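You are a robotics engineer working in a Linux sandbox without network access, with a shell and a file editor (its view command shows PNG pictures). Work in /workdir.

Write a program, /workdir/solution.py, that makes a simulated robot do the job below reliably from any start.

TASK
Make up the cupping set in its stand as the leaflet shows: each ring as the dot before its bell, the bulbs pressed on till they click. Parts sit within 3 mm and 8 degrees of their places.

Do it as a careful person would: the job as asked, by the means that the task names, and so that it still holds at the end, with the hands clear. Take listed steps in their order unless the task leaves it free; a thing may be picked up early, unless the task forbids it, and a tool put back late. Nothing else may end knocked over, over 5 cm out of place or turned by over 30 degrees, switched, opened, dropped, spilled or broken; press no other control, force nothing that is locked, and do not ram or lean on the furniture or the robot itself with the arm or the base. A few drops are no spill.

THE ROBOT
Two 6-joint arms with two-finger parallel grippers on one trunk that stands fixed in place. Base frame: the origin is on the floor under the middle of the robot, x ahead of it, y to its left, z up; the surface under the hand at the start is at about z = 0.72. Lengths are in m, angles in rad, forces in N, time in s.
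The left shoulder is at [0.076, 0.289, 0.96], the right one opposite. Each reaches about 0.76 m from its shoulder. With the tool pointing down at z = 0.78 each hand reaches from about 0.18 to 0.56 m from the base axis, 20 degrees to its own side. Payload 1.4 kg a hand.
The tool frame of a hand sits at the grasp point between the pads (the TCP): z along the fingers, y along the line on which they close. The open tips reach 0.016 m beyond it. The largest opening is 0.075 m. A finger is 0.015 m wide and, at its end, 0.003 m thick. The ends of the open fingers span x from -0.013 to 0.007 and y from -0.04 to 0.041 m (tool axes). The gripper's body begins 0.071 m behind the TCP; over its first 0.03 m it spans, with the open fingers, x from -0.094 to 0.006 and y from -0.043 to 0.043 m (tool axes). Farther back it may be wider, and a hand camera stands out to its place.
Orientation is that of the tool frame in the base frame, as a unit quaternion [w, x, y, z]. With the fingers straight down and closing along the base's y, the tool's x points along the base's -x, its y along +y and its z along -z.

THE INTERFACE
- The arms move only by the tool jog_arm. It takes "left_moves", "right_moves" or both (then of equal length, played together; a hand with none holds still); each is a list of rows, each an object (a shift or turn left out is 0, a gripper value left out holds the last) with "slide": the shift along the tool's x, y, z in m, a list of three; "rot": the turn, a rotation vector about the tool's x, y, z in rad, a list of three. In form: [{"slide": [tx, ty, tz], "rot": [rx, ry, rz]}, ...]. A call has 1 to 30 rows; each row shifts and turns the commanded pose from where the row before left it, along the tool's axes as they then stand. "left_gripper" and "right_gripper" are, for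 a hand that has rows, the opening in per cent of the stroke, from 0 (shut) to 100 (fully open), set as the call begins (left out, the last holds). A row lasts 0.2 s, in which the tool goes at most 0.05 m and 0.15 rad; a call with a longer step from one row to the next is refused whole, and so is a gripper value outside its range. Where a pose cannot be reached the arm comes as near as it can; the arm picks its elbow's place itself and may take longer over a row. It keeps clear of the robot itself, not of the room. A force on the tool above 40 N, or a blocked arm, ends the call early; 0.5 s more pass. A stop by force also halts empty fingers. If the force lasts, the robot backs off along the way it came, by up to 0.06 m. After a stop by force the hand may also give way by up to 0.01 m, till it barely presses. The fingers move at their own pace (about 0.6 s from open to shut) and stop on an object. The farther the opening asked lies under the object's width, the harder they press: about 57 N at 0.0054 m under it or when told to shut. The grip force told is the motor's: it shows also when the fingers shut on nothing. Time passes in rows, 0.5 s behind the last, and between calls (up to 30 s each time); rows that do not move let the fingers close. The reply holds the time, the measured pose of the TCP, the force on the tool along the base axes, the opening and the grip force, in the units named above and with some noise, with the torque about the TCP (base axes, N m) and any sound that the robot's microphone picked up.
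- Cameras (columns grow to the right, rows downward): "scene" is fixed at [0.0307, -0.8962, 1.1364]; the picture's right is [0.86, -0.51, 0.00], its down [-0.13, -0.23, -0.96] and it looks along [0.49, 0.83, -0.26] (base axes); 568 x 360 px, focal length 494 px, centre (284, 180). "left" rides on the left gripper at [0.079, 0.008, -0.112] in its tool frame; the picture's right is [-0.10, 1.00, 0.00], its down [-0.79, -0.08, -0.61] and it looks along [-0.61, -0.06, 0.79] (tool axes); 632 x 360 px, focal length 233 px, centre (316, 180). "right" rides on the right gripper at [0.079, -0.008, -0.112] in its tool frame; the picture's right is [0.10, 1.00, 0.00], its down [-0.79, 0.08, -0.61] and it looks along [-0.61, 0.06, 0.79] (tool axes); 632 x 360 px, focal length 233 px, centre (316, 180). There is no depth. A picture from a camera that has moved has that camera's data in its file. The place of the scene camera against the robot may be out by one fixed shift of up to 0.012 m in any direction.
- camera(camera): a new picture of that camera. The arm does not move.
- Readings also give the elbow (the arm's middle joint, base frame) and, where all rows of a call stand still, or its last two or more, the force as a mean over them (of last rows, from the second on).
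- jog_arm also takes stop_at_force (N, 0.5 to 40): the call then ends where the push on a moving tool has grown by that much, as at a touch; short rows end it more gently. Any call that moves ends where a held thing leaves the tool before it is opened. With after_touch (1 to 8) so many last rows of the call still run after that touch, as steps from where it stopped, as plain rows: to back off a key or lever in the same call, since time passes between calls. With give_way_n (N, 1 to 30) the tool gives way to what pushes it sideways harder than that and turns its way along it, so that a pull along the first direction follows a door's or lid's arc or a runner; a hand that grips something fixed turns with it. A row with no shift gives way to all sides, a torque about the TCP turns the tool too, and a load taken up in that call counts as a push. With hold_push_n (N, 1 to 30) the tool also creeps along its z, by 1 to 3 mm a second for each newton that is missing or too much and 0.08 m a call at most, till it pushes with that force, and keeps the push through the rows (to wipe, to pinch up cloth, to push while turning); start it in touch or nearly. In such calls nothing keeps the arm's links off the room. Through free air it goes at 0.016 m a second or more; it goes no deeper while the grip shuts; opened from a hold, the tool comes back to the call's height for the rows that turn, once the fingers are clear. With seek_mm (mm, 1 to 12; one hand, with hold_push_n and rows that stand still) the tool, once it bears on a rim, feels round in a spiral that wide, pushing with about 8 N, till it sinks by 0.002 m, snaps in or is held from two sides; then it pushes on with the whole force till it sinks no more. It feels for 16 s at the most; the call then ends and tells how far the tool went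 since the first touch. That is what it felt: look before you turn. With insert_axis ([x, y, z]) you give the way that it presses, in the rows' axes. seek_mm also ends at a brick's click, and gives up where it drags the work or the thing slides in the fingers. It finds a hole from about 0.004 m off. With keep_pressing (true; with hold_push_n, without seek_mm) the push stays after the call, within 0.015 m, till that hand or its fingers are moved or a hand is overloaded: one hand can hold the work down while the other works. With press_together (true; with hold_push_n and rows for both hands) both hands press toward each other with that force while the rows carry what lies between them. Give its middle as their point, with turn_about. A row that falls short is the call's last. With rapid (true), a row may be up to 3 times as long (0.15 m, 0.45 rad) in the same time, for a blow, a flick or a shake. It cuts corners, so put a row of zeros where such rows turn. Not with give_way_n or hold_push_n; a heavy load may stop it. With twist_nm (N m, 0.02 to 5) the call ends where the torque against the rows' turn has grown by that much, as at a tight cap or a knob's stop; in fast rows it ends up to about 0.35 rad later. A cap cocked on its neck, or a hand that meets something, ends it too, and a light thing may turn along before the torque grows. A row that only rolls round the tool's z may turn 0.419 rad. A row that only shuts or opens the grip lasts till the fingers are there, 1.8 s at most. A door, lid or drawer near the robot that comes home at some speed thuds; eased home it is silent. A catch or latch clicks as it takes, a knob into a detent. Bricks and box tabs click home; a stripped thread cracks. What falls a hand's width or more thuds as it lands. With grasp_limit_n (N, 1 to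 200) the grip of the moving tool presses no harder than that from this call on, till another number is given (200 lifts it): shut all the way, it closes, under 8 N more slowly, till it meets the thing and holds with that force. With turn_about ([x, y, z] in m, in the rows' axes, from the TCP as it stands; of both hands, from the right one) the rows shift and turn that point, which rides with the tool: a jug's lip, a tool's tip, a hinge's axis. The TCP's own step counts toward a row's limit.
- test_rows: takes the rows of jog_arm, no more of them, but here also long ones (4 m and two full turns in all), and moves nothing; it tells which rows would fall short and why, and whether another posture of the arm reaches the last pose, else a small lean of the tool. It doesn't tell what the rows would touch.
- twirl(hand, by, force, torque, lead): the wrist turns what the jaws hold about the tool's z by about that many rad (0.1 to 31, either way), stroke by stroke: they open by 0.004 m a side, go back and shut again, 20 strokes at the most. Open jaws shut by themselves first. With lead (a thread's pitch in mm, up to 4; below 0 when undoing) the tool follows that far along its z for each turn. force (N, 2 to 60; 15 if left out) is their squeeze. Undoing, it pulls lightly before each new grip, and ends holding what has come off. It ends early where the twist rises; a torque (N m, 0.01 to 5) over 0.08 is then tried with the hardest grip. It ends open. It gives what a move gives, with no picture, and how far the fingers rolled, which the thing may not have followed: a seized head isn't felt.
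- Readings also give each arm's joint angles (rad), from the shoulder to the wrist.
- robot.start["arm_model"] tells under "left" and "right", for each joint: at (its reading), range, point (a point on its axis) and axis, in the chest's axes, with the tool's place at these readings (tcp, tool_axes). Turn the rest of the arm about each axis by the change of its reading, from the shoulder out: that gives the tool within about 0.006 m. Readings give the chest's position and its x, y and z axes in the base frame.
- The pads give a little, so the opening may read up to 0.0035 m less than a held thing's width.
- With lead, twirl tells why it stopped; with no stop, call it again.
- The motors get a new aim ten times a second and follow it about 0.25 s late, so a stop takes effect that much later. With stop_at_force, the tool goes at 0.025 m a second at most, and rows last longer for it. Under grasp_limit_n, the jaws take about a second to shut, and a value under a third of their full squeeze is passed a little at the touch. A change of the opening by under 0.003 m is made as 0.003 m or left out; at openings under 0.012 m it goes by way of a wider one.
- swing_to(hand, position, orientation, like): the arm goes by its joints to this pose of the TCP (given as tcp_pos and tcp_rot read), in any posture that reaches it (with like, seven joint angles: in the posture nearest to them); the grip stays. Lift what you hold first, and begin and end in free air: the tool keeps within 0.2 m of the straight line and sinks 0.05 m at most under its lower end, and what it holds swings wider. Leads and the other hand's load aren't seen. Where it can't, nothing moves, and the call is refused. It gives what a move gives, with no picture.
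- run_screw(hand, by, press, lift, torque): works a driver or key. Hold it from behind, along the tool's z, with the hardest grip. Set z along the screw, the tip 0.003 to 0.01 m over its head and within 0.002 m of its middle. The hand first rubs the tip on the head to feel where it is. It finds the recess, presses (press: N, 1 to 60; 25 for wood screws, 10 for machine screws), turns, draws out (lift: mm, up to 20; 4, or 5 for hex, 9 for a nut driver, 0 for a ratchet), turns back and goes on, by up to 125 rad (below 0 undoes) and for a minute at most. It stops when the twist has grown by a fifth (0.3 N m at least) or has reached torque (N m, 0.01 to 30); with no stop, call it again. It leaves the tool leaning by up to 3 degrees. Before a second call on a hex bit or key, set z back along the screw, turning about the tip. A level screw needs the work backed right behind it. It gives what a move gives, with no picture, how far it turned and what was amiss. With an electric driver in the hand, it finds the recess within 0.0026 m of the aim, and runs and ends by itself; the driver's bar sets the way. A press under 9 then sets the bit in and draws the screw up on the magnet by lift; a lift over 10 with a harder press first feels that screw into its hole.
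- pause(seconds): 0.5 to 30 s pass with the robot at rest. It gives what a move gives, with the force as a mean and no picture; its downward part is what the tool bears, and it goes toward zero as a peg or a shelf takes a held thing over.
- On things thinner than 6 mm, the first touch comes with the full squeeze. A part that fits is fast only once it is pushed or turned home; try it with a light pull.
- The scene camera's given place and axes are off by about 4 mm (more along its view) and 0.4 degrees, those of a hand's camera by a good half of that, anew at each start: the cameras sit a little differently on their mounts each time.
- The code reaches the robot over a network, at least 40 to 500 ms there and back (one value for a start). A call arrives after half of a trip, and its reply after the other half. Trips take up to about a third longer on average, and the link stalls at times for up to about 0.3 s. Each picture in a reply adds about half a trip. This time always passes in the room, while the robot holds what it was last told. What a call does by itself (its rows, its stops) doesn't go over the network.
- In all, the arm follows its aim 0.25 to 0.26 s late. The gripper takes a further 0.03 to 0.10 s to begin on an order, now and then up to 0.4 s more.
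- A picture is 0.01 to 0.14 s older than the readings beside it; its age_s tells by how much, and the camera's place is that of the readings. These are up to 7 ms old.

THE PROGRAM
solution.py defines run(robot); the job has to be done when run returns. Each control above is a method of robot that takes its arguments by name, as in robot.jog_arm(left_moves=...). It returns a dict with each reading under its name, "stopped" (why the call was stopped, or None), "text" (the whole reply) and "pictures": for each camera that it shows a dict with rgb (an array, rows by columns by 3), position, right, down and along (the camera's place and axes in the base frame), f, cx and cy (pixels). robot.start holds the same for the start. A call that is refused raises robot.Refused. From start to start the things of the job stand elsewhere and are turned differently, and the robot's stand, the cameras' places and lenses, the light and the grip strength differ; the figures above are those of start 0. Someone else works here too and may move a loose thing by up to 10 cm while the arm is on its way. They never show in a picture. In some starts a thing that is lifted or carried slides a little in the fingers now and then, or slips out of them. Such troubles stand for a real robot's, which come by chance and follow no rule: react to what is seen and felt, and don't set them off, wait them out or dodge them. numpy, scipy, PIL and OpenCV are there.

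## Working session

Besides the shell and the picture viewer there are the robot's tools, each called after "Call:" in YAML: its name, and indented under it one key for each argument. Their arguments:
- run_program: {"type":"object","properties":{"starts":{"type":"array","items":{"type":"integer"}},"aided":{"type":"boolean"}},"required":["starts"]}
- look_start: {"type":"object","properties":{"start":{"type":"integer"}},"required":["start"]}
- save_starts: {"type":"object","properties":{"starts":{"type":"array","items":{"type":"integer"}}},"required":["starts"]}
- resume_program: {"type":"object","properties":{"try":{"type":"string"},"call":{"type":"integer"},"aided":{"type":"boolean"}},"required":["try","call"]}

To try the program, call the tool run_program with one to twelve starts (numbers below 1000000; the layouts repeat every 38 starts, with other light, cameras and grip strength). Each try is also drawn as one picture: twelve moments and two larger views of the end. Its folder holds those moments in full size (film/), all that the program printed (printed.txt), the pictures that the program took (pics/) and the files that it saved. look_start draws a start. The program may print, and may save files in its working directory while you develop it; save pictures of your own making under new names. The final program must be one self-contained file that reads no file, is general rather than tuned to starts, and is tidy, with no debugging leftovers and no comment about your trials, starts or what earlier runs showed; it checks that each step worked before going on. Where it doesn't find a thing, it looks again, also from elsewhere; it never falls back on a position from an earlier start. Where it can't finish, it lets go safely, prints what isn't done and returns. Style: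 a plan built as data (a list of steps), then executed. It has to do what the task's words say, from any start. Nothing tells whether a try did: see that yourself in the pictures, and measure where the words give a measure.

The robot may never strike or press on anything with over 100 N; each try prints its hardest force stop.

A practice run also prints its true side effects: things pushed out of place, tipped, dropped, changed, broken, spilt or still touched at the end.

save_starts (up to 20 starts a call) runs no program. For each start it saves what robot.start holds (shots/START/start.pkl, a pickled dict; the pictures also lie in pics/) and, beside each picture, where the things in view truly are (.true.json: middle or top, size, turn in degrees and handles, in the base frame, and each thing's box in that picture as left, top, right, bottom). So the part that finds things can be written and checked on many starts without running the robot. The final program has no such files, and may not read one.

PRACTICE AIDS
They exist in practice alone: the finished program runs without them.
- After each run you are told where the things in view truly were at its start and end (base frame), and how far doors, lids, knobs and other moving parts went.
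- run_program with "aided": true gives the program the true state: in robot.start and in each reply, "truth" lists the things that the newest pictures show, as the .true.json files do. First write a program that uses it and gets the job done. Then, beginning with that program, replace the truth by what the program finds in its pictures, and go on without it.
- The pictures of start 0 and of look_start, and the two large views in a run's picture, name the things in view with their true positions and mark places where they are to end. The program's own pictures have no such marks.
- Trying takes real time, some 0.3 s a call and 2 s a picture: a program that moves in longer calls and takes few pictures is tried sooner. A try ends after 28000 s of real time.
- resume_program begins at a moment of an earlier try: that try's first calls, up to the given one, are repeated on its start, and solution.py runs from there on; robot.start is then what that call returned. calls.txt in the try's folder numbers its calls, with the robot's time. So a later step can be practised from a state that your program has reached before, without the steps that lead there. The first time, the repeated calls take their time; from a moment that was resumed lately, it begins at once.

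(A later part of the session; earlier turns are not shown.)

```bash
cd /workdir; cat > lay.py <<'E'
import json,glob,sys,pickle
for s in map(int,sys.argv[1:]):
    T={}
    for c in ['scene','left','right']:
        for t in json.load(open(f'shots/{s}/pics/000_{c}.true.json'))['things']:
            if 'centre' in t: T[(t['name'],tuple(t['centre']))]=t
    st=pickle.load(open(f'shots/{s}/start.pkl','rb'))
    by={}
    for (n,c),t in sorted(T.items()):
        if not any(k in n for k in ['cupping','ring','bulb','oil','jade']): continue
        if 'yaw' not in t: continue
        ex=''
        if t['tilt']: ex=' t%d'%t['tilt']
        if (t['tilt'] and 'bulb' in n) or 'stand' in n: ex+=' y%d'%t['yaw']
        if 'bell' in n or 'oil' in n or 'jade' in n: by.setdefault(n,[]).append('(%d,%d%s)'%(c[0]*1000,c[1]*1000,ex+('' if c[2] in (.759,.771,.753) else ' z%d'%(c[2]*1000))))
        else: by.setdefault(n,[]).append('(%d,%d,%d%s)'%(c[0]*1000,c[1]*1000,c[2]*1000,ex))
    print(s,' '.join(n.replace(' cupping bell','').replace('suction ','').replace('size ','').replace('cupping ','').replace('glide oil ','').replace(' mushroom','')+''.join(v) for n,v in by.items()))
E
python3 lay.py $(seq 0 39)
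```

```text
0 stand(510,-60,740 y-90) bottle(613,-173) jade(623,72) large(478,-260) medium(555,-260) ring(295,-159,725)(296,-37,725)(311,-97,725)(355,16,731 t33) small(547,140) bulb(370,91,744 t75 y2)(406,238,736 t75 y-102)(411,-343,736 t75 y-145)(417,-241,744 t75 y77) tiny(490,116)
1 stand(510,90,740 y-90) bottle(632,-29) jade(622,122) large(478,-110) medium(615,-94) ring(309,346,725)(312,71,725)(316,-88,725)(398,15,735 t8) small(651,233) bulb(301,184,736 t75 y-148)(402,-125,751)(422,333,744 t75 y-172)(439,-200,736 t75 y-172) tiny(479,261)
2 bottle(605,-168) jade(608,237) large(528,-160) medium(684,-28) ring(366,-70,725)(366,11,725)(367,-224,725)(432,237,733) small(697,100) bulb(345,186,736 t74 y-147)(391,-214,736 t76 y17)(431,351,736 t74 y81)(452,-105,751) tiny(513,208)
3 bottle(667,-47) jade(652,258) large(528,-160) medium(671,41) ring(367,17,725)(372,83,725)(403,-104,730 t28)(417,11,733) small(679,123) bulb(354,248,736 t74 y166)(445,-245,736 t74 y-133)(452,-105,751)(507,349,736 t74 y59) tiny(525,240)
4 bottle(697,-190) jade(684,-62) large(528,-310) medium(657,-284) ring(354,-169,725)(356,-273,725)(366,11,725)(403,-336,730 t28) small(709,107) bulb(334,159,736 t74 y178)(360,72,736 t75 y180)(452,-325,751)(470,-168,744 t75 y63) tiny(518,208 t94 z734)
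5 bottle(699,-88) jade(669,249) large(558,-157) medium(696,81) ring(330,-198,725)(367,281,725)(370,-147,725)(400,20,729 t22) small(597,290) bulb(357,210,736 t75 y36)(452,-125,751)(452,-55,751)(491,366,736 t75 y-136) tiny(525,290)
6 stand(510,-110,740 y-90) bottle(644,-84) jade(621,8) large(512,-308) medium(636,-227) ring(277,-209,725)(309,87,725)(320,-156,725)(386,-136,735 t8) small(537,69) bulb(381,88,744 t75 y-76)(386,5,744 t75 y-177)(388,-407,736 t74 y-154)(402,-255,751) tiny(475,90)
7 stand(510,-60,740 y-90) bottle(640,-95) jade(632,29) large(485,-299) medium(646,-189) ring(296,-161,725)(322,-297,725)(327,-352,725)(354,84,730 t30) small(626,101) bulb(297,35,736 t75 y103)(297,127,736 t74 y93)(402,-275,751)(402,-205,751) tiny(548,263 t94 z734)
8 stand(560,90,740 y-90) bottle(703,-92) jade(688,216) large(533,-159) medium(623,-122) ring(312,11,725)(335,80,725)(361,165,725)(402,51,730 t25) small(670,86) bulb(341,232,736 t74 y128)(451,383,736 t74 y121)(452,-125,751)(452,-55,751) tiny(554,307)
9 bottle(627,-170) jade(631,39) large(510,-343) medium(636,-45) ring(281,-144,725)(302,-77,725)(323,-196,725)(361,26,733) small(547,90) bulb(392,196,736 t74 y38)(402,-325,751)(402,-255,751)(422,-43,744 t75 y-18) tiny(494,76)
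10 bottle(637,-229) jade(623,162) large(475,-234) medium(570,-216) ring(291,129,725)(314,-30,725)(354,-94,730 t28)(363,10,733) small(651,13) bulb(318,277,736 t75 y-16)(369,199,743 t70 y-147)(402,-225,751)(402,-155,751) tiny(493,175)
11 stand(510,-10,740 y-90) bottle(619,-120) jade(614,115) large(478,-210) medium(634,-51) ring(294,127,725)(306,-36,725)(335,-183,725)(369,-81,733) small(617,23) bulb(319,237,736 t74 y-119)(363,110,742 t65 y180)(402,-225,751)(402,-155,751) tiny(520,230)
12 stand(510,-10,740 y-90) bottle(555,-180) jade(648,60) large(478,-210) medium(617,-122) ring(294,-100,725)(312,-51,725)(324,158,725)(398,-100,735 t9) small(618,-61) bulb(298,91,736 t75 y98)(361,288,736 t75 y-53)(402,-225,751)(402,-155,751) tiny(460,168)
13 bottle(708,-78) jade(703,-18) large(528,-260) medium(691,-234) ring(326,-86,725)(358,-181,725)(363,-34,725)(365,88,725) small(675,107) bulb(344,229,736 t74 y118)(349,35,736 t75 y176)(452,-205,751)(496,-341,736 t74 y-70) tiny(533,254 t104 z734)
14 bottle(679,-4) jade(684,149) large(528,-210) medium(605,-210) ring(327,-104,725)(404,-211,730 t30)(406,9,731 t36)(406,268,725) small(699,-115) bulb(349,55,736 t75 y118)(365,186,736 t75 y65)(452,-155,751)(470,-249,743 t71 y-80) tiny(544,167)
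15 stand(510,90,740 y-90) bottle(655,63) jade(638,-4) large(478,-110) medium(555,-110) ring(286,2,725)(298,276,725)(395,77,735 t8)(398,-179,725) small(596,307) bulb(320,142,736 t75 y8)(355,377,736 t75 y138)(402,-125,751)(402,-55,751) tiny(463,264)
16 bottle(705,-319) jade(645,92) large(528,-310) medium(699,-257) ring(329,-183,725)(368,-101,725)(377,179,725)(413,-328,733) small(703,-25) bulb(442,2,744 t75 y164)(452,-255,751)(485,-389,739 t113 y-101)(504,89,744 t75 y-179) tiny(487,214 t100 z733)
17 bottle(578,-216) jade(625,74) large(513,-218) medium(635,-19) ring(261,-152,725)(286,-48,725)(311,-127,725)(319,149,725) small(623,135) bulb(299,49,736 t75 y-120)(308,271,736 t75 y-99)(390,-317,739 t113 y-13)(402,-155,751) tiny(493,219)
18 stand(560,-60,740 y-90) bottle(663,-267) jade(669,-61) large(528,-260) medium(605,-260) ring(321,-233,725)(352,-169,725)(378,-101,725)(416,19,733) small(677,100) bulb(350,132,736 t75 y-42)(353,-24,736 t75 y-67)(452,-275,751)(452,-205,751) tiny(461,-33 t7 z760)
19 stand(560,-60,740 y-90) bottle(682,-137) jade(702,89) large(528,-260) medium(682,-50) ring(318,-61,725)(362,136,725)(397,-32,729 t21)(417,-338,725) small(702,28) bulb(452,-205,751)(454,39,744 t74 y123)(478,239,736 t74 y-20)(499,-332,736 t75 y18) tiny(512,180)
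20 bottle(699,-110) jade(690,174) large(535,-193) medium(688,76) ring(347,263,725)(356,-77,725)(383,-248,725)(404,-122,730 t30) small(597,240) bulb(424,116,744 t75 y-52)(452,-105,751)(454,-262,736 t75 y-173)(475,182,747 t113 y-10) tiny(530,211)
21 bottle(643,-155) jade(626,-30) large(478,-260) medium(634,-238) ring(273,-232,725)(295,-341,725)(323,-136,725)(404,155,733) small(649,47) bulb(304,189,736 t74 y158)(385,-11,744 t75 y-180)(408,-248,744 t75 y139)(441,-350,736 t75 y-168) tiny(481,118)
22 stand(510,90,740 y-90) bottle(617,-69) jade(641,138) large(481,-150) medium(634,220) ring(286,33,725)(295,-86,725)(383,24,733)(433,268,733) small(547,290) bulb(296,277,736 t74 y138)(373,324,744 t75 y57)(402,-125,751)(402,-55,751) tiny(329,143 z751)
23 stand(510,-60,740 y-90) bottle(620,-95) jade(653,-21) large(473,-290) medium(581,-263) ring(308,158,725)(314,-133,725)(316,-307,725)(356,-26,731 t37) small(547,140) bulb(299,-4,736 t75 y163)(402,-275,751)(402,-205,751)(438,182,744 t75 y-148) tiny(520,256 t103 z733)
24 bottle(703,-128) jade(700,44) large(528,-110) medium(605,-110) ring(329,109,725)(362,36,725)(412,58,733)(430,199,733) small(693,142) bulb(361,351,736 t75 y112)(363,190,736 t74 y18)(452,-55,751)(455,-204,736 t74 y-114) tiny(515,405 t104 z734)
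25 stand(510,-60,740 y-90) bottle(640,-178) jade(643,84) large(478,-260) medium(567,-246) ring(271,-215,725)(308,-301,725)(311,-107,725)(382,63,733) small(646,-65) bulb(318,14,736 t75 y-1)(394,247,736 t74 y77)(406,-162,744 t75 y-36)(427,-336,736 t75 y-37) tiny(477,155)
26 bottle(682,-171) jade(685,-97) large(531,-346) medium(652,-329) ring(313,-203,725)(379,-199,725)(418,-140,733)(493,197,725) small(672,59) bulb(376,143,736 t74 y39)(406,-39,742 t57 y167)(452,-255,751)(474,-299,744 t74 y57) tiny(545,136)
27 stand(560,40,740 y-90) bottle(679,-25) jade(646,251) large(551,-205) medium(684,91) ring(323,-111,725)(363,85,725)(413,64,733)(414,-43,733) small(674,183) bulb(371,272,736 t75 y140)(422,348,736 t75 y-134)(447,-244,736 t74 y-135)(468,-163,744 t75 y159) tiny(525,240)
28 bottle(589,-210) jade(621,107) large(504,-231) medium(629,-101) ring(297,-278,725)(318,-81,725)(344,289,725)(356,-20,731 t37) small(588,173) bulb(296,106,736 t74 y151)(382,292,736 t74 y-46)(402,-225,751)(402,-155,751) tiny(496,211)
29 bottle(650,-92) jade(648,131) large(478,-210) medium(646,-216) ring(279,-15,725)(299,-64,725)(369,289,725)(394,-8,733) small(614,-32) bulb(329,209,736 t75 y-113)(391,-306,736 t74 y121)(406,-133,744 t75 y35)(419,105,744 t74 y46) tiny(469,158)
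30 stand(510,90,740 y-90) bottle(622,106) jade(616,165) large(478,-110) medium(555,-110) ring(297,-4,725)(307,61,725)(323,-197,725)(402,304,733) small(585,290) bulb(302,204,736 t75 y-65)(326,158,736 t74 y38)(398,-78,744 t75 y-157)(429,-183,736 t75 y26) tiny(487,304)
31 bottle(641,-159) jade(669,152) large(568,-221 t16 z757) medium(675,3) ring(337,-90,725)(347,-228,725)(355,341,725)(445,67,733) small(602,214) bulb(331,131,736 t75 y172)(341,259,736 t75 y177)(486,-154,744 t74 y-75)(508,-253,736 t74 y-52) tiny(542,230)
32 bottle(673,-230) jade(670,190) large(568,-194) medium(678,-5) ring(343,66,725)(351,-311,725)(359,-7,725)(373,-93,725) small(682,118) bulb(341,140,736 t74 y-167)(452,-225,751)(452,-155,751)(475,179,744 t75 y-157) tiny(535,211)
33 bottle(615,-227) jade(693,-80) large(556,-307) medium(697,-136) ring(347,-197,725)(350,-334,725)(357,-109,725)(449,155,733) small(684,17) bulb(376,261,736 t74 y64)(381,67,736 t74 y156)(452,-275,751)(452,-205,751) tiny(538,189)
34 bottle(703,-182) jade(687,-8) large(528,-260) medium(696,-252) ring(373,-109,725)(390,242,725)(404,-174,730 t30)(440,-364,725) small(610,153) bulb(337,114,736 t75 y168)(342,36,736 t75 y117)(452,-275,751)(452,-205,751) tiny(517,169)
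35 stand(510,-60,740 y-90) bottle(642,-18) jade(651,-139) large(478,-260) medium(652,-239) ring(262,-289,725)(298,-118,725)(368,-83,733)(428,212,725) small(627,51) bulb(272,116,736 t75 y-38)(331,238,736 t75 y34)(402,-205,751)(468,-357,736 t74 y-152) tiny(462,258 t103 z733)
36 stand(510,-10,740 y-90) bottle(637,-50) jade(629,132) large(478,-227) medium(590,-208) ring(268,-229,725)(318,-284,725)(352,93,730 t25)(367,-85,733) small(545,160) bulb(285,63,736 t74 y140)(397,-288,736 t75 y-113)(402,-225,751)(444,181,744 t74 y-25) tiny(491,238)
37 bottle(668,-130) jade(689,94) large(539,-206) medium(683,-10) ring(345,31,725)(400,-170,729 t23)(402,9,730 t25)(426,352,725) small(645,260) bulb(363,149,736 t75 y71)(452,-175,751)(452,-105,751)(497,320,736 t74 y20) tiny(525,240)
38 bottle(613,-173) jade(623,72) large(478,-260) medium(555,-260) ring(295,-159,725)(296,-37,725)(311,-97,725)(355,16,731 t33) small(547,140) bulb(370,91,744 t75 y2)(406,238,736 t75 y-102)(411,-343,736 t75 y-145)(417,-241,744 t75 y77) tiny(490,116)
39 bottle(632,-29) jade(622,122) large(478,-110) medium(615,-94) ring(309,346,725)(312,71,725)(316,-88,725)(398,15,735 t8) small(651,233) bulb(301,184,736 t75 y-148)(402,-125,751)(422,333,744 t75 y-172)(439,-200,736 t75 y-172) tiny(479,261)
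```

```bash
cd /workdir; cat > solution.py <<'E'
import os, sys, time, pickle
import numpy as np
from scipy.spatial.transform import Rotation as Rot

def pose(r, h):
    q = r[h+'_tcp_rot']
    return np.array(r[h+'_tcp_pos']), Rot.from_quat([q[1], q[2], q[3], q[0]]).as_matrix()

def tool(az, tilt):
    R0 = np.diag([-1., 1, -1])
    return Rot.from_euler('z', az).as_matrix() @ Rot.from_euler('y', -tilt).as_matrix() @ R0

def run(robot):
    print(os.getcwd(), os.listdir('.'), [a for a in dir(robot) if not a.startswith('_')])
    log = [('start', robot.start)]
    cmd = {h: pose(robot.start, h) for h in ('left', 'right')}
    def go(h, p, R, **k):
        p0, R0 = cmd[h]
        p = np.array(p)
        rv = Rot.from_matrix(R0.T @ R).as_rotvec()
        n = int(max(np.linalg.norm(p-p0)/0.035, np.linalg.norm(rv)/0.12)) + 1
        rows = []
        Rc = R0
        for i in range(n):
            rows.append({'slide': list(Rc.T @ (p-p0)/n), 'rot': list(rv/n)})
            Rc = Rc @ Rot.from_rotvec(rv/n).as_matrix()
        t = time.time()
        r = robot.jog_arm(**{h+'_moves': rows}, **k)
        cmd[h] = (p, R)
        pm, Rm = pose(r, h)
        print('go', h, p, 'err mm', np.round((pm-p)*1000, 1), 'deg', np.round(np.degrees(Rot.from_matrix(Rm@R.T).as_rotvec()), 2), r['stopped'], list(r['pictures']), round(time.time()-t, 2), r['time'], r[h+'_contact_force'])
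        log.append(('go', h, p, R, r))
        return r
    def cam(c):
        t = time.time()
        r = robot.camera(camera=c)
        print('cam', c, list(r), round(time.time()-t, 2))
        log.append(('cam', c, r))
        return r
    r = go('left', [0.25, 0.40, 0.95], tool(0, 0)); print(r['text'])
    r = go('right', [0.42, -0.1, 0.90], tool(0.3, 0)); r = cam('right'); print(r['text'])
    r = go('right', [0.48, -0.1, 0.86], tool(0.3, 0.3)); cam('right')
    r = go('right', [0.53, -0.1, 0.83], tool(0.3, 0.6)); cam('right'); cam('scene')
    r = go('right', [0.53, -0.1, 0.88], tool(0.3, 0.9)); cam('right'); cam('scene')
    r = go('right', [0.38, -0.2, 0.86], tool(0.0, -0.4), right_gripper=40); cam('right'); cam('scene')
    r = go('right', [0.38, -0.2, 0.86], tool(0.0, 0.0), right_gripper=0); cam('right'); cam('scene')
    print(robot.test_rows(right_moves=[{'slide': [-0.3, 0, 0]}])['text'])
    pickle.dump(log, open('log.pkl', 'wb'))
E
```

```text
(no output)
```

Call:
run_program:
  starts: [0]
  aided: true

```text
start 0: the program ran to its end; ended at 13 s after 18 calls; force stops 0; side effects: none; picture: runs/004_start0/film.png
truly, at the start (base frame, m): tiny cupping bell middle [0.49, 0.116, 0.759], turned -70.0 degrees; size ring middle [0.355, 0.016, 0.731], turned 131.0 degrees; small cupping bell middle [0.547, 0.14, 0.759], turned -90.0 degrees; size ring middle [0.311, -0.097, 0.725], turned 90.0 degrees; medium cupping bell middle [0.555, -0.26, 0.759], turned -90.0 degrees; size ring middle [0.296, -0.037, 0.725], turned 108.0 degrees; large cupping bell middle [0.478, -0.26, 0.759], turned -90.0 degrees; size ring middle [0.295, -0.159, 0.725], turned 162.0 degrees; glide oil bottle middle [0.613, -0.173, 0.771], turned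 -79.0 degrees; jade mushroom middle [0.623, 0.072, 0.753], turned -147.0 degrees; suction bulb middle [0.406, 0.238, 0.736], turned -102.0 degrees; suction bulb middle [0.37, 0.091, 0.744], turned 2.0 degrees; suction bulb middle [0.417, -0.241, 0.744], turned 77.0 degrees; suction bulb middle [0.411, -0.343, 0.736], turned -145.0 degrees; cupping stand middle [0.51, -0.06, 0.74], turned -90.0 degrees; parts board middle [0.515, -0.06, 0.73], turned -90.0 degrees
truly, at the end (base frame, m): tiny cupping bell middle [0.49, 0.116, 0.759], turned -70.0 degrees; size ring middle [0.355, 0.016, 0.731], turned 131.0 degrees; small cupping bell middle [0.547, 0.14, 0.759], turned -90.0 degrees; size ring middle [0.311, -0.097, 0.725], turned 90.0 degrees; medium cupping bell middle [0.555, -0.26, 0.759], turned -90.0 degrees; size ring middle [0.296, -0.037, 0.725], turned 108.0 degrees; large cupping bell middle [0.478, -0.26, 0.759], turned -90.0 degrees; size ring middle [0.295, -0.159, 0.725], turned 162.0 degrees; glide oil bottle middle [0.613, -0.173, 0.771], turned -79.0 degrees; jade mushroom middle [0.623, 0.072, 0.753], turned -147.0 degrees; suction bulb middle [0.406, 0.238, 0.736], turned -102.0 degrees; suction bulb middle [0.37, 0.091, 0.744], turned 2.0 degrees; suction bulb middle [0.417, -0.241, 0.744], turned 77.0 degrees; suction bulb middle [0.411, -0.343, 0.736], turned -145.0 degrees; yellow toner plug middle [0.392, -0.384, 0.726], turned 90.0 degrees; cupping stand middle [0.51, -0.06, 0.74], turned -90.0 degrees
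/workdir/runs/004_start0 ['.link', 'solution.py', 'printed.txt', 'pics'] ['Refused', 'start']
go left [0.25 0.4  0.95] err mm [-0.1  2.2 -2.4] deg [0.11 0.11 0.  ] None [] 2.47 2.6 [-1.5, -0.5, -0.2]
time: 2.6
left_tcp_pos: [0.2499, 0.4022, 0.9476]
left_tcp_rot: [-0.001, 0.0, 1.0, 0.001]
left_contact_force: [-1.5, -0.5, -0.2]
left_wrist_torque: [0.0, 0.02, 0.03]
left_width: 0.075
left_grip_force: 0.1
left_joint angles: [-0.41, -0.054, 0.0, 2.007, 1.19, 1.573, -0.41]
left_elbow: [0.065, 0.3019, 1.2242]
right_tcp_pos: [0.2882, -0.1694, 0.9882]
right_tcp_rot: [0.001, 0.002, 1.0, 0.003]
right_contact_force: [-0.7, -0.5, -0.6]
right_wrist_torque: [-0.01, -0.01, 0.0]
right_width: 0.075
right_grip_force: 0.0
right_joint angles: [0.445, 0.11, 0.0, 1.676, 1.353, 1.567, 0.447]
right_elbow: [0.1039, -0.279, 1.2221]
left joints allow a turn about the tool's z of: [1.745, -2.618]
chest position: [0.0001, 0.0002, 0.9601]
chest axes: [[1.0, 0.0, 0.0], [0.0, 1.0, 0.0], [0.0, 0.0, 1.0]]
go right [ 0.42 -0.1   0.9 ] err mm [-0.8  2.4  0.6] deg [ 0.13 -0.1  -0.51] None [] 1.56 4.2 [-9.6, -4.3, -1.8]
cam right ['stopped', 'text', 'taken', 'truth', 'pictures'] 0.75
taken
go right [ 0.48 -0.1   0.86] err mm [-1.5  2.5 -3.7] deg [-0.2   0.54 -0.23] None [] 1.14 5.5 [-1.9, -0.2, 0.1]
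cam right ['stopped', 'text', 'taken', 'truth', 'pictures'] 0.97
go right [ 0.53 -0.1   0.83] err mm [-2.7  1.  -5.7] deg [-0.11  0.75 -0.1 ] None [] 1.11 6.8 [-2.6, -1.7, -0.5]
cam right ['stopped', 'text', 'taken', 'truth', 'pictures'] 0.61
cam scene ['stopped', 'text', 'taken', 'truth', 'pictures'] 0.56
go right [ 0.53 -0.1   0.88] err mm [-0.6 -2.4 -4.2] deg [ 0.03  0.67 -0.26] None [] 1.08 8.2 [-3.3, -0.6, 0.0]
cam right ['stopped', 'text', 'taken', 'truth', 'pictures'] 0.67
cam scene ['stopped', 'text', 'taken', 'truth', 'pictures'] 0.66
go right [ 0.38 -0.2   0.86] err mm [-0.2 -2.2  2.5] deg [ 0.05 -0.32  0.22] None [] 2.86 11.4 [-4.3, -0.8, -0.2]
cam right ['stopped', 'text', 'taken', 'truth', 'pictures'] 0.54
cam scene ['stopped', 'text', 'taken', 'truth', 'pictures'] 0.58
go right [ 0.38 -0.2   0.86] err mm [ 0.5 -0.8  1. ] deg [-0.11  0.46  0.  ] None [] 1.31 13.0 [3.5, -0.3, -0.9]
cam right ['stopped', 'text', 'taken', 'truth', 'pictures'] 0.52
cam scene ['stopped', 'text', 'taken', 'truth', 'pictures'] 0.53
right hand would fall short: row 1 (row 1: joint 4 at its end (1 is at the shoulder); short by 0.16 m and 0.0 rad; no clear posture reaches the last pose from here)
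```

```bash
cd /workdir; ls -R runs/004_start0; cat runs/004_start0/calls.txt | cut -c1-150; cat > mont.py <<'E'
import sys,cv2,numpy as np
out=sys.argv[1]; n=int(sys.argv[2]); s=float(sys.argv[3]); fs=sys.argv[4:]
ims=[]
for f in fs:
    im=cv2.imread(f); c=np.zeros((360,632,3),np.uint8); 
    if im.shape[0]!=360 or im.shape[1]>632: k=min(360/im.shape[0],632/im.shape[1]); im=cv2.resize(im,None,fx=k,fy=k,interpolation=cv2.INTER_AREA)
    c[:im.shape[0],:im.shape[1]]=im[:360,:632]
    c=cv2.resize(c,None,fx=s,fy=s,interpolation=cv2.INTER_CUBIC if s>1 else cv2.INTER_AREA)
    cv2.putText(c,'/'.join(f.split('/')[-3:]).replace('pics/','').replace('.png',''),(3,14),0,0.5,(0,255,255),1); ims.append(c)
while len(ims)%n: ims.append(ims[0]*0)
cv2.imwrite(out,np.vstack([np.hstack(ims[i:i+n]) for i in range(0,len(ims),n)]))
E
python3 mont.py tmp/a.png 3 1 $(ls runs/004_start0/pics/*.png | tail -n 10)
```

```text
runs/004_start0:
calls.txt
film
film.png
log.pkl
pics
printed.txt
solution.py

runs/004_start0/film:
00_0s.png
01_6s.png
02_6s.png
03_7s.png
04_7s.png
05_8s.png
06_8s.png
07_12s.png
08_12s.png
09_13s.png
10_13s.png
11_13s.png

runs/004_start0/pics:
000_left.json
000_left.png
000_right.json
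000_right.png
000_scene.json
000_scene.png
003_right.json
003_right.png
006_right.json
006_right.png
008_right.json
008_right.png
009_scene.json
009_scene.png
011_right.json
011_right.png
012_scene.json
012_scene.png
014_right.json
014_right.png
015_scene.json
015_scene.png
017_right.json
017_right.png
018_scene.json
018_scene.png
1 2.6 s jog_arm
2 4.2 s jog_arm
3 4.3 s camera
4 5.5 s jog_arm
5 5.6 s camera
6 6.8 s jog_arm
7 6.9 s camera
8 7.0 s camera
9 8.2 s jog_arm
10 8.3 s camera
11 8.4 s camera
12 11.4 s jog_arm
13 11.5 s camera
14 11.6 s camera
15 13.0 s jog_arm
16 13.1 s camera
17 13.2 s camera
18 13.3 s test_rows
```

View /workdir/tmp/a.png

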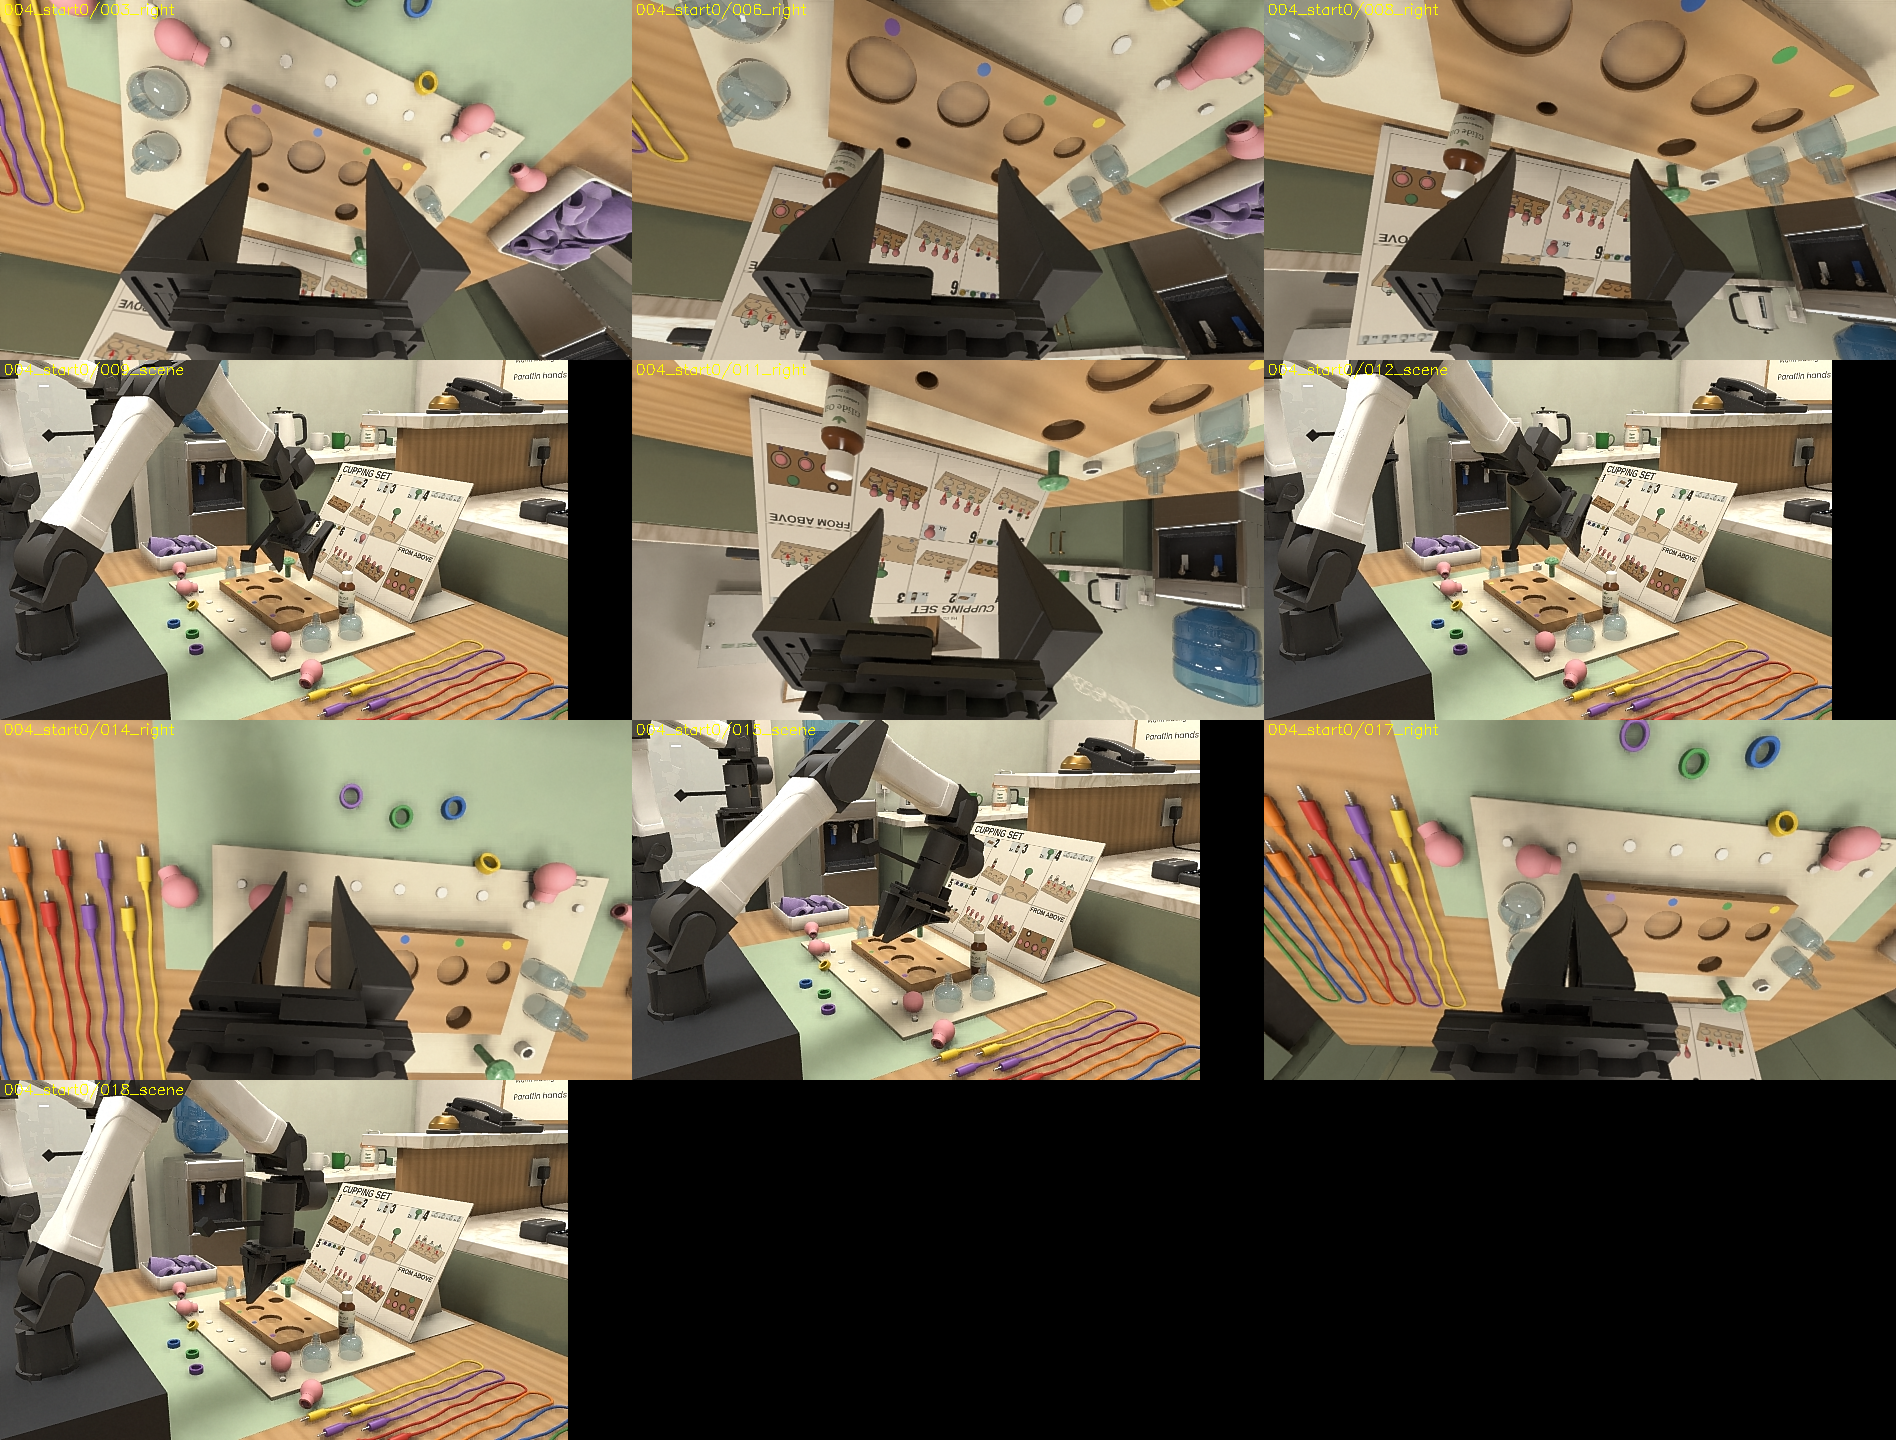

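View /workdir/runs/004_start0/film.png

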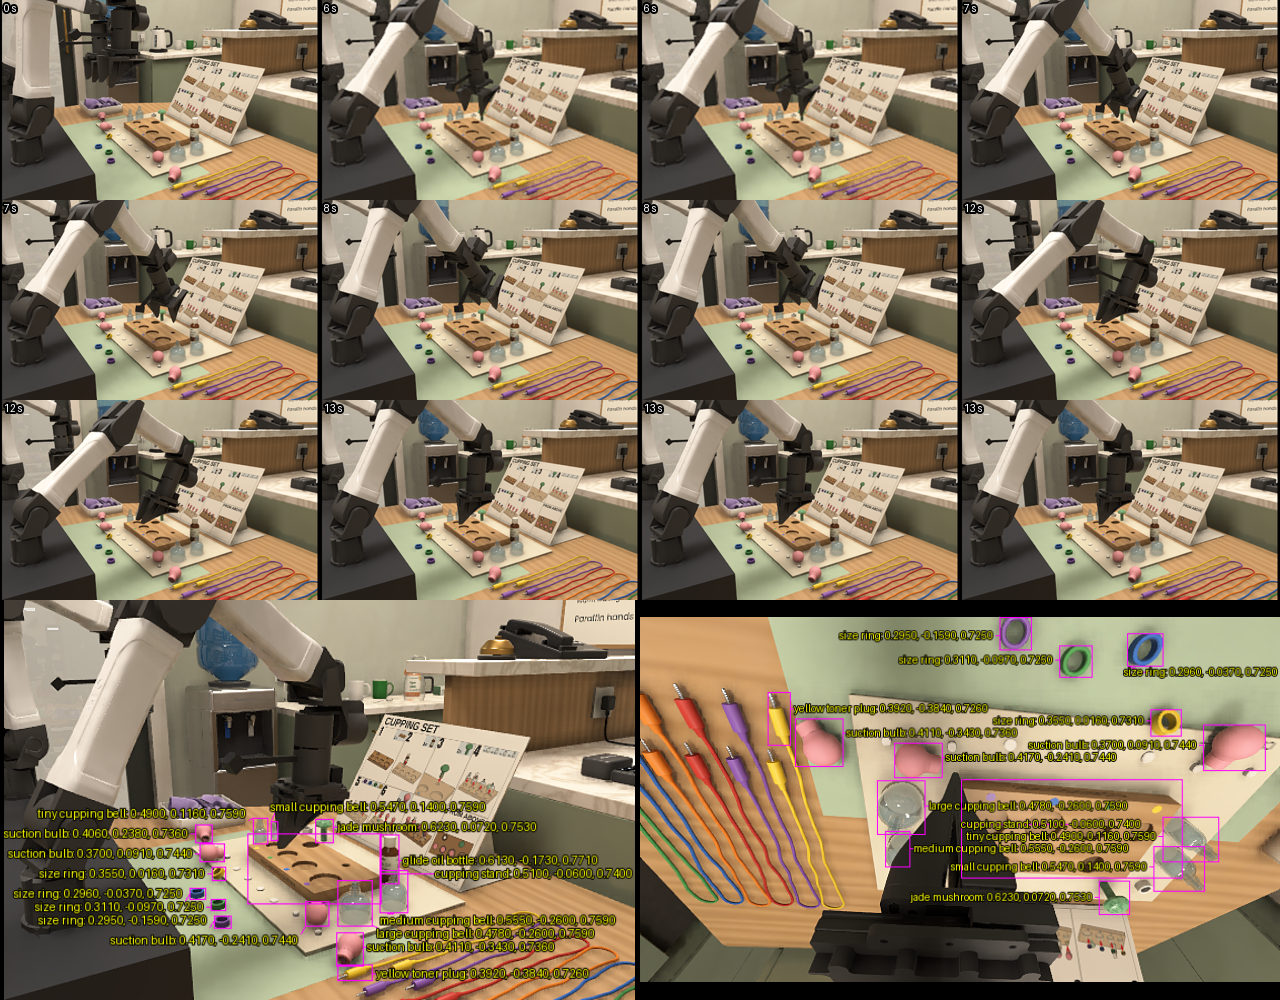

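```bash
cd /workdir; python3 - <<'E'
import cv2,numpy as np
a=cv2.imread('runs/004_start0/pics/006_right.png')[0:240,40:632]
b=cv2.imread('runs/004_start0/pics/011_right.png')[0:270,40:632][::-1,::-1]
cv2.imwrite('tmp/a.png',cv2.resize(np.vstack([a,b]),None,fx=2.5,fy=2.5,interpolation=cv2.INTER_CUBIC))
E
```

```text
(no output)
```

View /workdir/tmp/a.png

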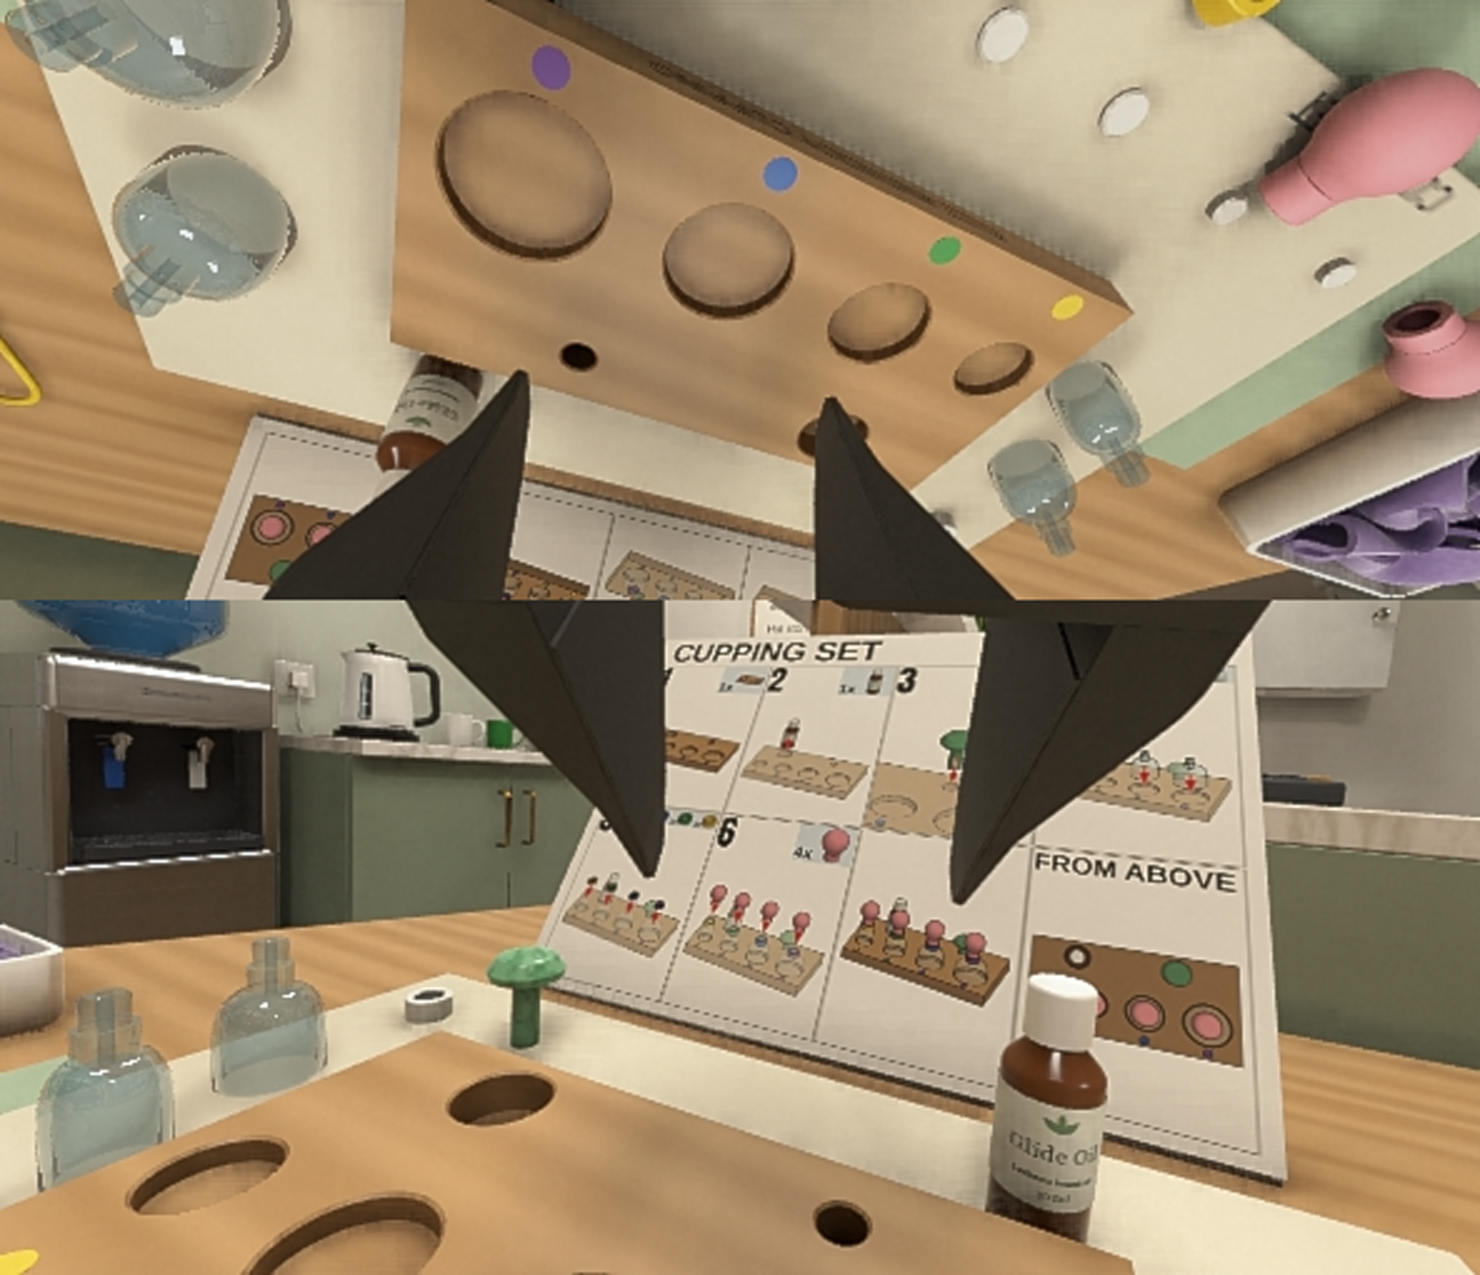

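```bash
cd /workdir; cat > kin0.py <<'E'
import numpy as np, pickle
from scipy.spatial.transform import Rotation as Rot
np.set_printoptions(precision=4,suppress=True,linewidth=170)
IDX=[0,1,3,4,5,6]
def fk(m,q):
    R=np.eye(3);p=np.zeros(3)
    for k,i in enumerate(IDX):
        a=np.array(m['axis'][i]);a/=np.linalg.norm(a);c=np.array(m['point'][i])
        Q=Rot.from_rotvec(a*(q[k]-m['at'][i])).as_matrix()
        p=p+R@(c-Q@c);R=R@Q
    return p+R@np.array(m['tcp'])+[0,0,.96], R@np.array(m['tool_axes']).T
if __name__=='__main__':
  for s in [0,1,2,7]:
    st=pickle.load(open(f'shots/{s}/start.pkl','rb'))
    for h in ['left','right']:
        m=st['arm_model'][h]
        # zero config
        q0=np.array([0,0,np.pi/2,np.pi/2,np.pi/2,0])
        R=np.eye(3);p=np.zeros(3);out=[]
        for k,i in enumerate(IDX):
            a=np.array(m['axis'][i]);a/=np.linalg.norm(a);c=np.array(m['point'][i])
            out.append(np.r_[p+R@c,R@a])
            Q=Rot.from_rotvec(a*(q0[k]-m['at'][i])).as_matrix()
            p=p+R@(c-Q@c);R=R@Q
        if s==0: print(np.array(out))
        print(s,h,fk(m,q0)[0],fk(m,q0)[1].ravel(),st['chest position'])
  log=pickle.load(open('runs/004_start0/log.pkl','rb'))
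  for e in log:
    if e[0]=='go':
        h=e[1];r=e[4];q=np.array(r[h+'_joint angles'])[IDX]
        p,R=fk(log[0][1]['arm_model'][h],q);qq=r[h+'_tcp_rot']
        print((p-r[h+'_tcp_pos'])*1000,np.degrees(Rot.from_matrix(R@Rot.from_quat(qq[1:]+qq[:1]).as_matrix().T).as_rotvec()))
  print(log[3][2]['pictures']['right']['position'],log[2][4]['right_tcp_pos'])
  for e in log:
    if e[0]=='go': last=e
    if e[0]=='cam' and e[1]=='right':
        P=e[2]['pictures']['right'];r=last[4];qq=r['right_tcp_rot'];R=Rot.from_quat(qq[1:]+qq[:1]).as_matrix()
        print(R.T@(P['position']-r['right_tcp_pos']),R.T@P['right'],R.T@P['along'],P['age_s'])
E
python3 kin0.py; python3 - <<'E'
import pickle,numpy as np
from scipy.spatial.transform import Rotation as Rot
np.set_printoptions(precision=4,suppress=True,linewidth=170)
for s in range(0,8):
    st=pickle.load(open(f'/workdir/shots/{s}/start.pkl','rb'))
    for h in ['left','right']:
        P=st['pictures'][h];qq=st[h+'_tcp_rot'];R=Rot.from_quat(qq[1:]+qq[:1]).as_matrix()
        print(s,h,R.T@(P['position']-st[h+'_tcp_pos']),R.T@P['right'],R.T@P['along'],P['f'],P['rgb'].shape)
E
```

```text
[[ 0.06    0.3    -0.0409  0.      0.     -1.    ]
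 [ 0.08    0.3     0.     -0.      1.      0.    ]
 [ 0.08    0.3     0.2639 -0.      1.     -0.    ]
 [ 0.325   0.2999  0.3239 -0.      1.     -0.    ]
 [ 0.3645  0.3     0.25    1.     -0.0001 -0.0001]
 [ 0.3251  0.3     0.2146  0.0001 -0.      1.    ]]
0 left [0.281  0.3001 1.0437] [-1.     -0.     -0.0001 -0.      1.      0.      0.0001  0.     -1.    ] [0.0001, 0.0002, 0.9601]
[[ 0.06   -0.3    -0.0409  0.      0.      1.    ]
 [ 0.0799 -0.3    -0.     -0.0001  1.      0.    ]
 [ 0.08   -0.3     0.264  -0.0001  1.      0.    ]
 [ 0.325  -0.3     0.324  -0.0001  1.      0.    ]
 [ 0.3645 -0.3     0.2501 -1.     -0.0001 -0.0001]
 [ 0.325  -0.3     0.2147  0.0001 -0.     -1.    ]]
0 right [ 0.2811 -0.3     1.0437] [-1.     -0.      0.0001 -0.      1.     -0.     -0.0001 -0.     -1.    ] [0.0001, 0.0002, 0.9601]
1 left [0.281  0.3    1.0437] [-1.     -0.0001  0.0002 -0.0001  1.     -0.0001 -0.0002 -0.0001 -1.    ] [-0.0, 0.0, 0.9599]
1 right [ 0.281  -0.3     1.0437] [-1.     -0.      0.0002 -0.      1.     -0.     -0.0002 -0.     -1.    ] [-0.0, 0.0, 0.9599]
2 left [0.2811 0.3    1.0437] [-1.      0.0001 -0.      0.0001  1.     -0.0001  0.     -0.0001 -1.    ] [0.0, 0.0001, 0.96]
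2 right [ 0.281  -0.3     1.0437] [-1.      0.     -0.0001  0.      1.     -0.      0.0001 -0.     -1.    ] [0.0, 0.0001, 0.96]
7 left [0.281  0.3    1.0438] [-1.     -0.0001  0.0001 -0.0001  1.     -0.     -0.0001 -0.     -1.    ] [-0.0002, 0.0001, 0.9599]
7 right [ 0.281  -0.3     1.0437] [-1.     -0.0001  0.0001 -0.0002  1.      0.0001 -0.0001  0.0001 -1.    ] [-0.0002, 0.0001, 0.9599]
[-0.043  -0.0845  0.0683] [-0.0316  0.0157  0.0008]
[0.063  0.4996 0.2562] [ 0.0603 -0.0414 -0.0077]
[-0.3791  0.5366  0.0874] [ 0.0051 -0.0076  0.0809]
[-0.1054 -0.0705 -0.1878] [-0.1007  0.0229  0.0001]
[ 0.4832 -0.0662  0.1806] [ 0.0381 -0.0171 -0.0511]
[ 0.1529  0.1351 -0.0864] [ 0.0669 -0.0511 -0.0111]
[ 0.5071 -0.0581 -0.0046] [ 0.0076 -0.1132 -0.1137]
[ 0.345  -0.1275  1.012 ] [0.4192, -0.0976, 0.9006]
[ 0.0794 -0.0072 -0.1116] [0.0995 0.995  0.0016] [-0.6086  0.0596  0.7913] 0.107
[ 0.0795 -0.0078 -0.1118] [0.0985 0.9952 0.0026] [-0.6095  0.0582  0.7905] 0.092
[ 0.0791 -0.0076 -0.1117] [0.0996 0.995  0.0018] [-0.609   0.0596  0.7909] 0.087
[ 0.0793 -0.0076 -0.1114] [ 0.099   0.9951 -0.0004] [-0.6082  0.0608  0.7915] 0.102
[ 0.0793 -0.008  -0.1116] [ 0.0966  0.9953 -0.0001] [-0.6103  0.0593  0.79  ] 0.094
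[ 0.0794 -0.008  -0.1113] [0.0967 0.9953 0.0011] [-0.61    0.0585  0.7902] 0.09
0 left [ 0.079   0.0076 -0.1126] [-0.0982  0.9952  0.0018] [-0.6084 -0.0615  0.7912] 233.3 (360, 632, 3)
0 right [ 0.079  -0.0077 -0.1119] [0.0971 0.9953 0.0022] [-0.6091  0.0577  0.791 ] 233.3 (360, 632, 3)
1 left [ 0.0793  0.0077 -0.1123] [-0.0971  0.9952  0.0003] [-0.6105 -0.0598  0.7898] 233.3 (360, 632, 3)
1 right [ 0.0793 -0.0082 -0.1117] [ 0.0969  0.9953 -0.0017] [-0.6102  0.0608  0.7899] 233.3 (360, 632, 3)
2 left [ 0.0795  0.0078 -0.112 ] [-0.0973  0.9953  0.0011] [-0.6093 -0.0604  0.7906] 233.3 (360, 632, 3)
2 right [ 0.0792 -0.008  -0.1116] [ 0.0983  0.9952 -0.0001] [-0.6087  0.0602  0.7911] 233.3 (360, 632, 3)
3 left [ 0.0797  0.0077 -0.1126] [-0.097   0.9953 -0.0009] [-0.6104 -0.0588  0.7899] 233.3 (360, 632, 3)
3 right [ 0.0795 -0.0077 -0.1116] [0.0989 0.9951 0.0008] [-0.6098  0.0601  0.7902] 233.3 (360, 632, 3)
4 left [ 0.079   0.0077 -0.1125] [-0.0954  0.9955  0.0004] [-0.6088 -0.0587  0.7912] 233.3 (360, 632, 3)
4 right [ 0.0791 -0.0078 -0.1113] [0.1014 0.9948 0.0007] [-0.6101  0.0617  0.7899] 233.3 (360, 632, 3)
5 left [ 0.0791  0.0076 -0.1122] [-0.0963  0.9954 -0.0002] [-0.6105 -0.0589  0.7899] 233.3 (360, 632, 3)
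5 right [ 0.0792 -0.0078 -0.1117] [ 0.0987  0.9951 -0.0002] [-0.6087  0.0606  0.7911] 233.3 (360, 632, 3)
6 left [ 0.0794  0.0077 -0.1126] [-0.0977  0.9952 -0.0011] [-0.6086 -0.0589  0.7912] 233.3 (360, 632, 3)
6 right [ 0.0795 -0.0079 -0.1113] [ 0.0961  0.9954 -0.0001] [-0.6089  0.0588  0.7911] 233.3 (360, 632, 3)
7 left [ 0.0795  0.0078 -0.1126] [-0.0999  0.995  -0.0002] [-0.6093 -0.061   0.7906] 233.3 (360, 632, 3)
7 right [ 0.0792 -0.0079 -0.1114] [0.0958 0.9954 0.0005] [-0.6097  0.0584  0.7904] 233.3 (360, 632, 3)
```

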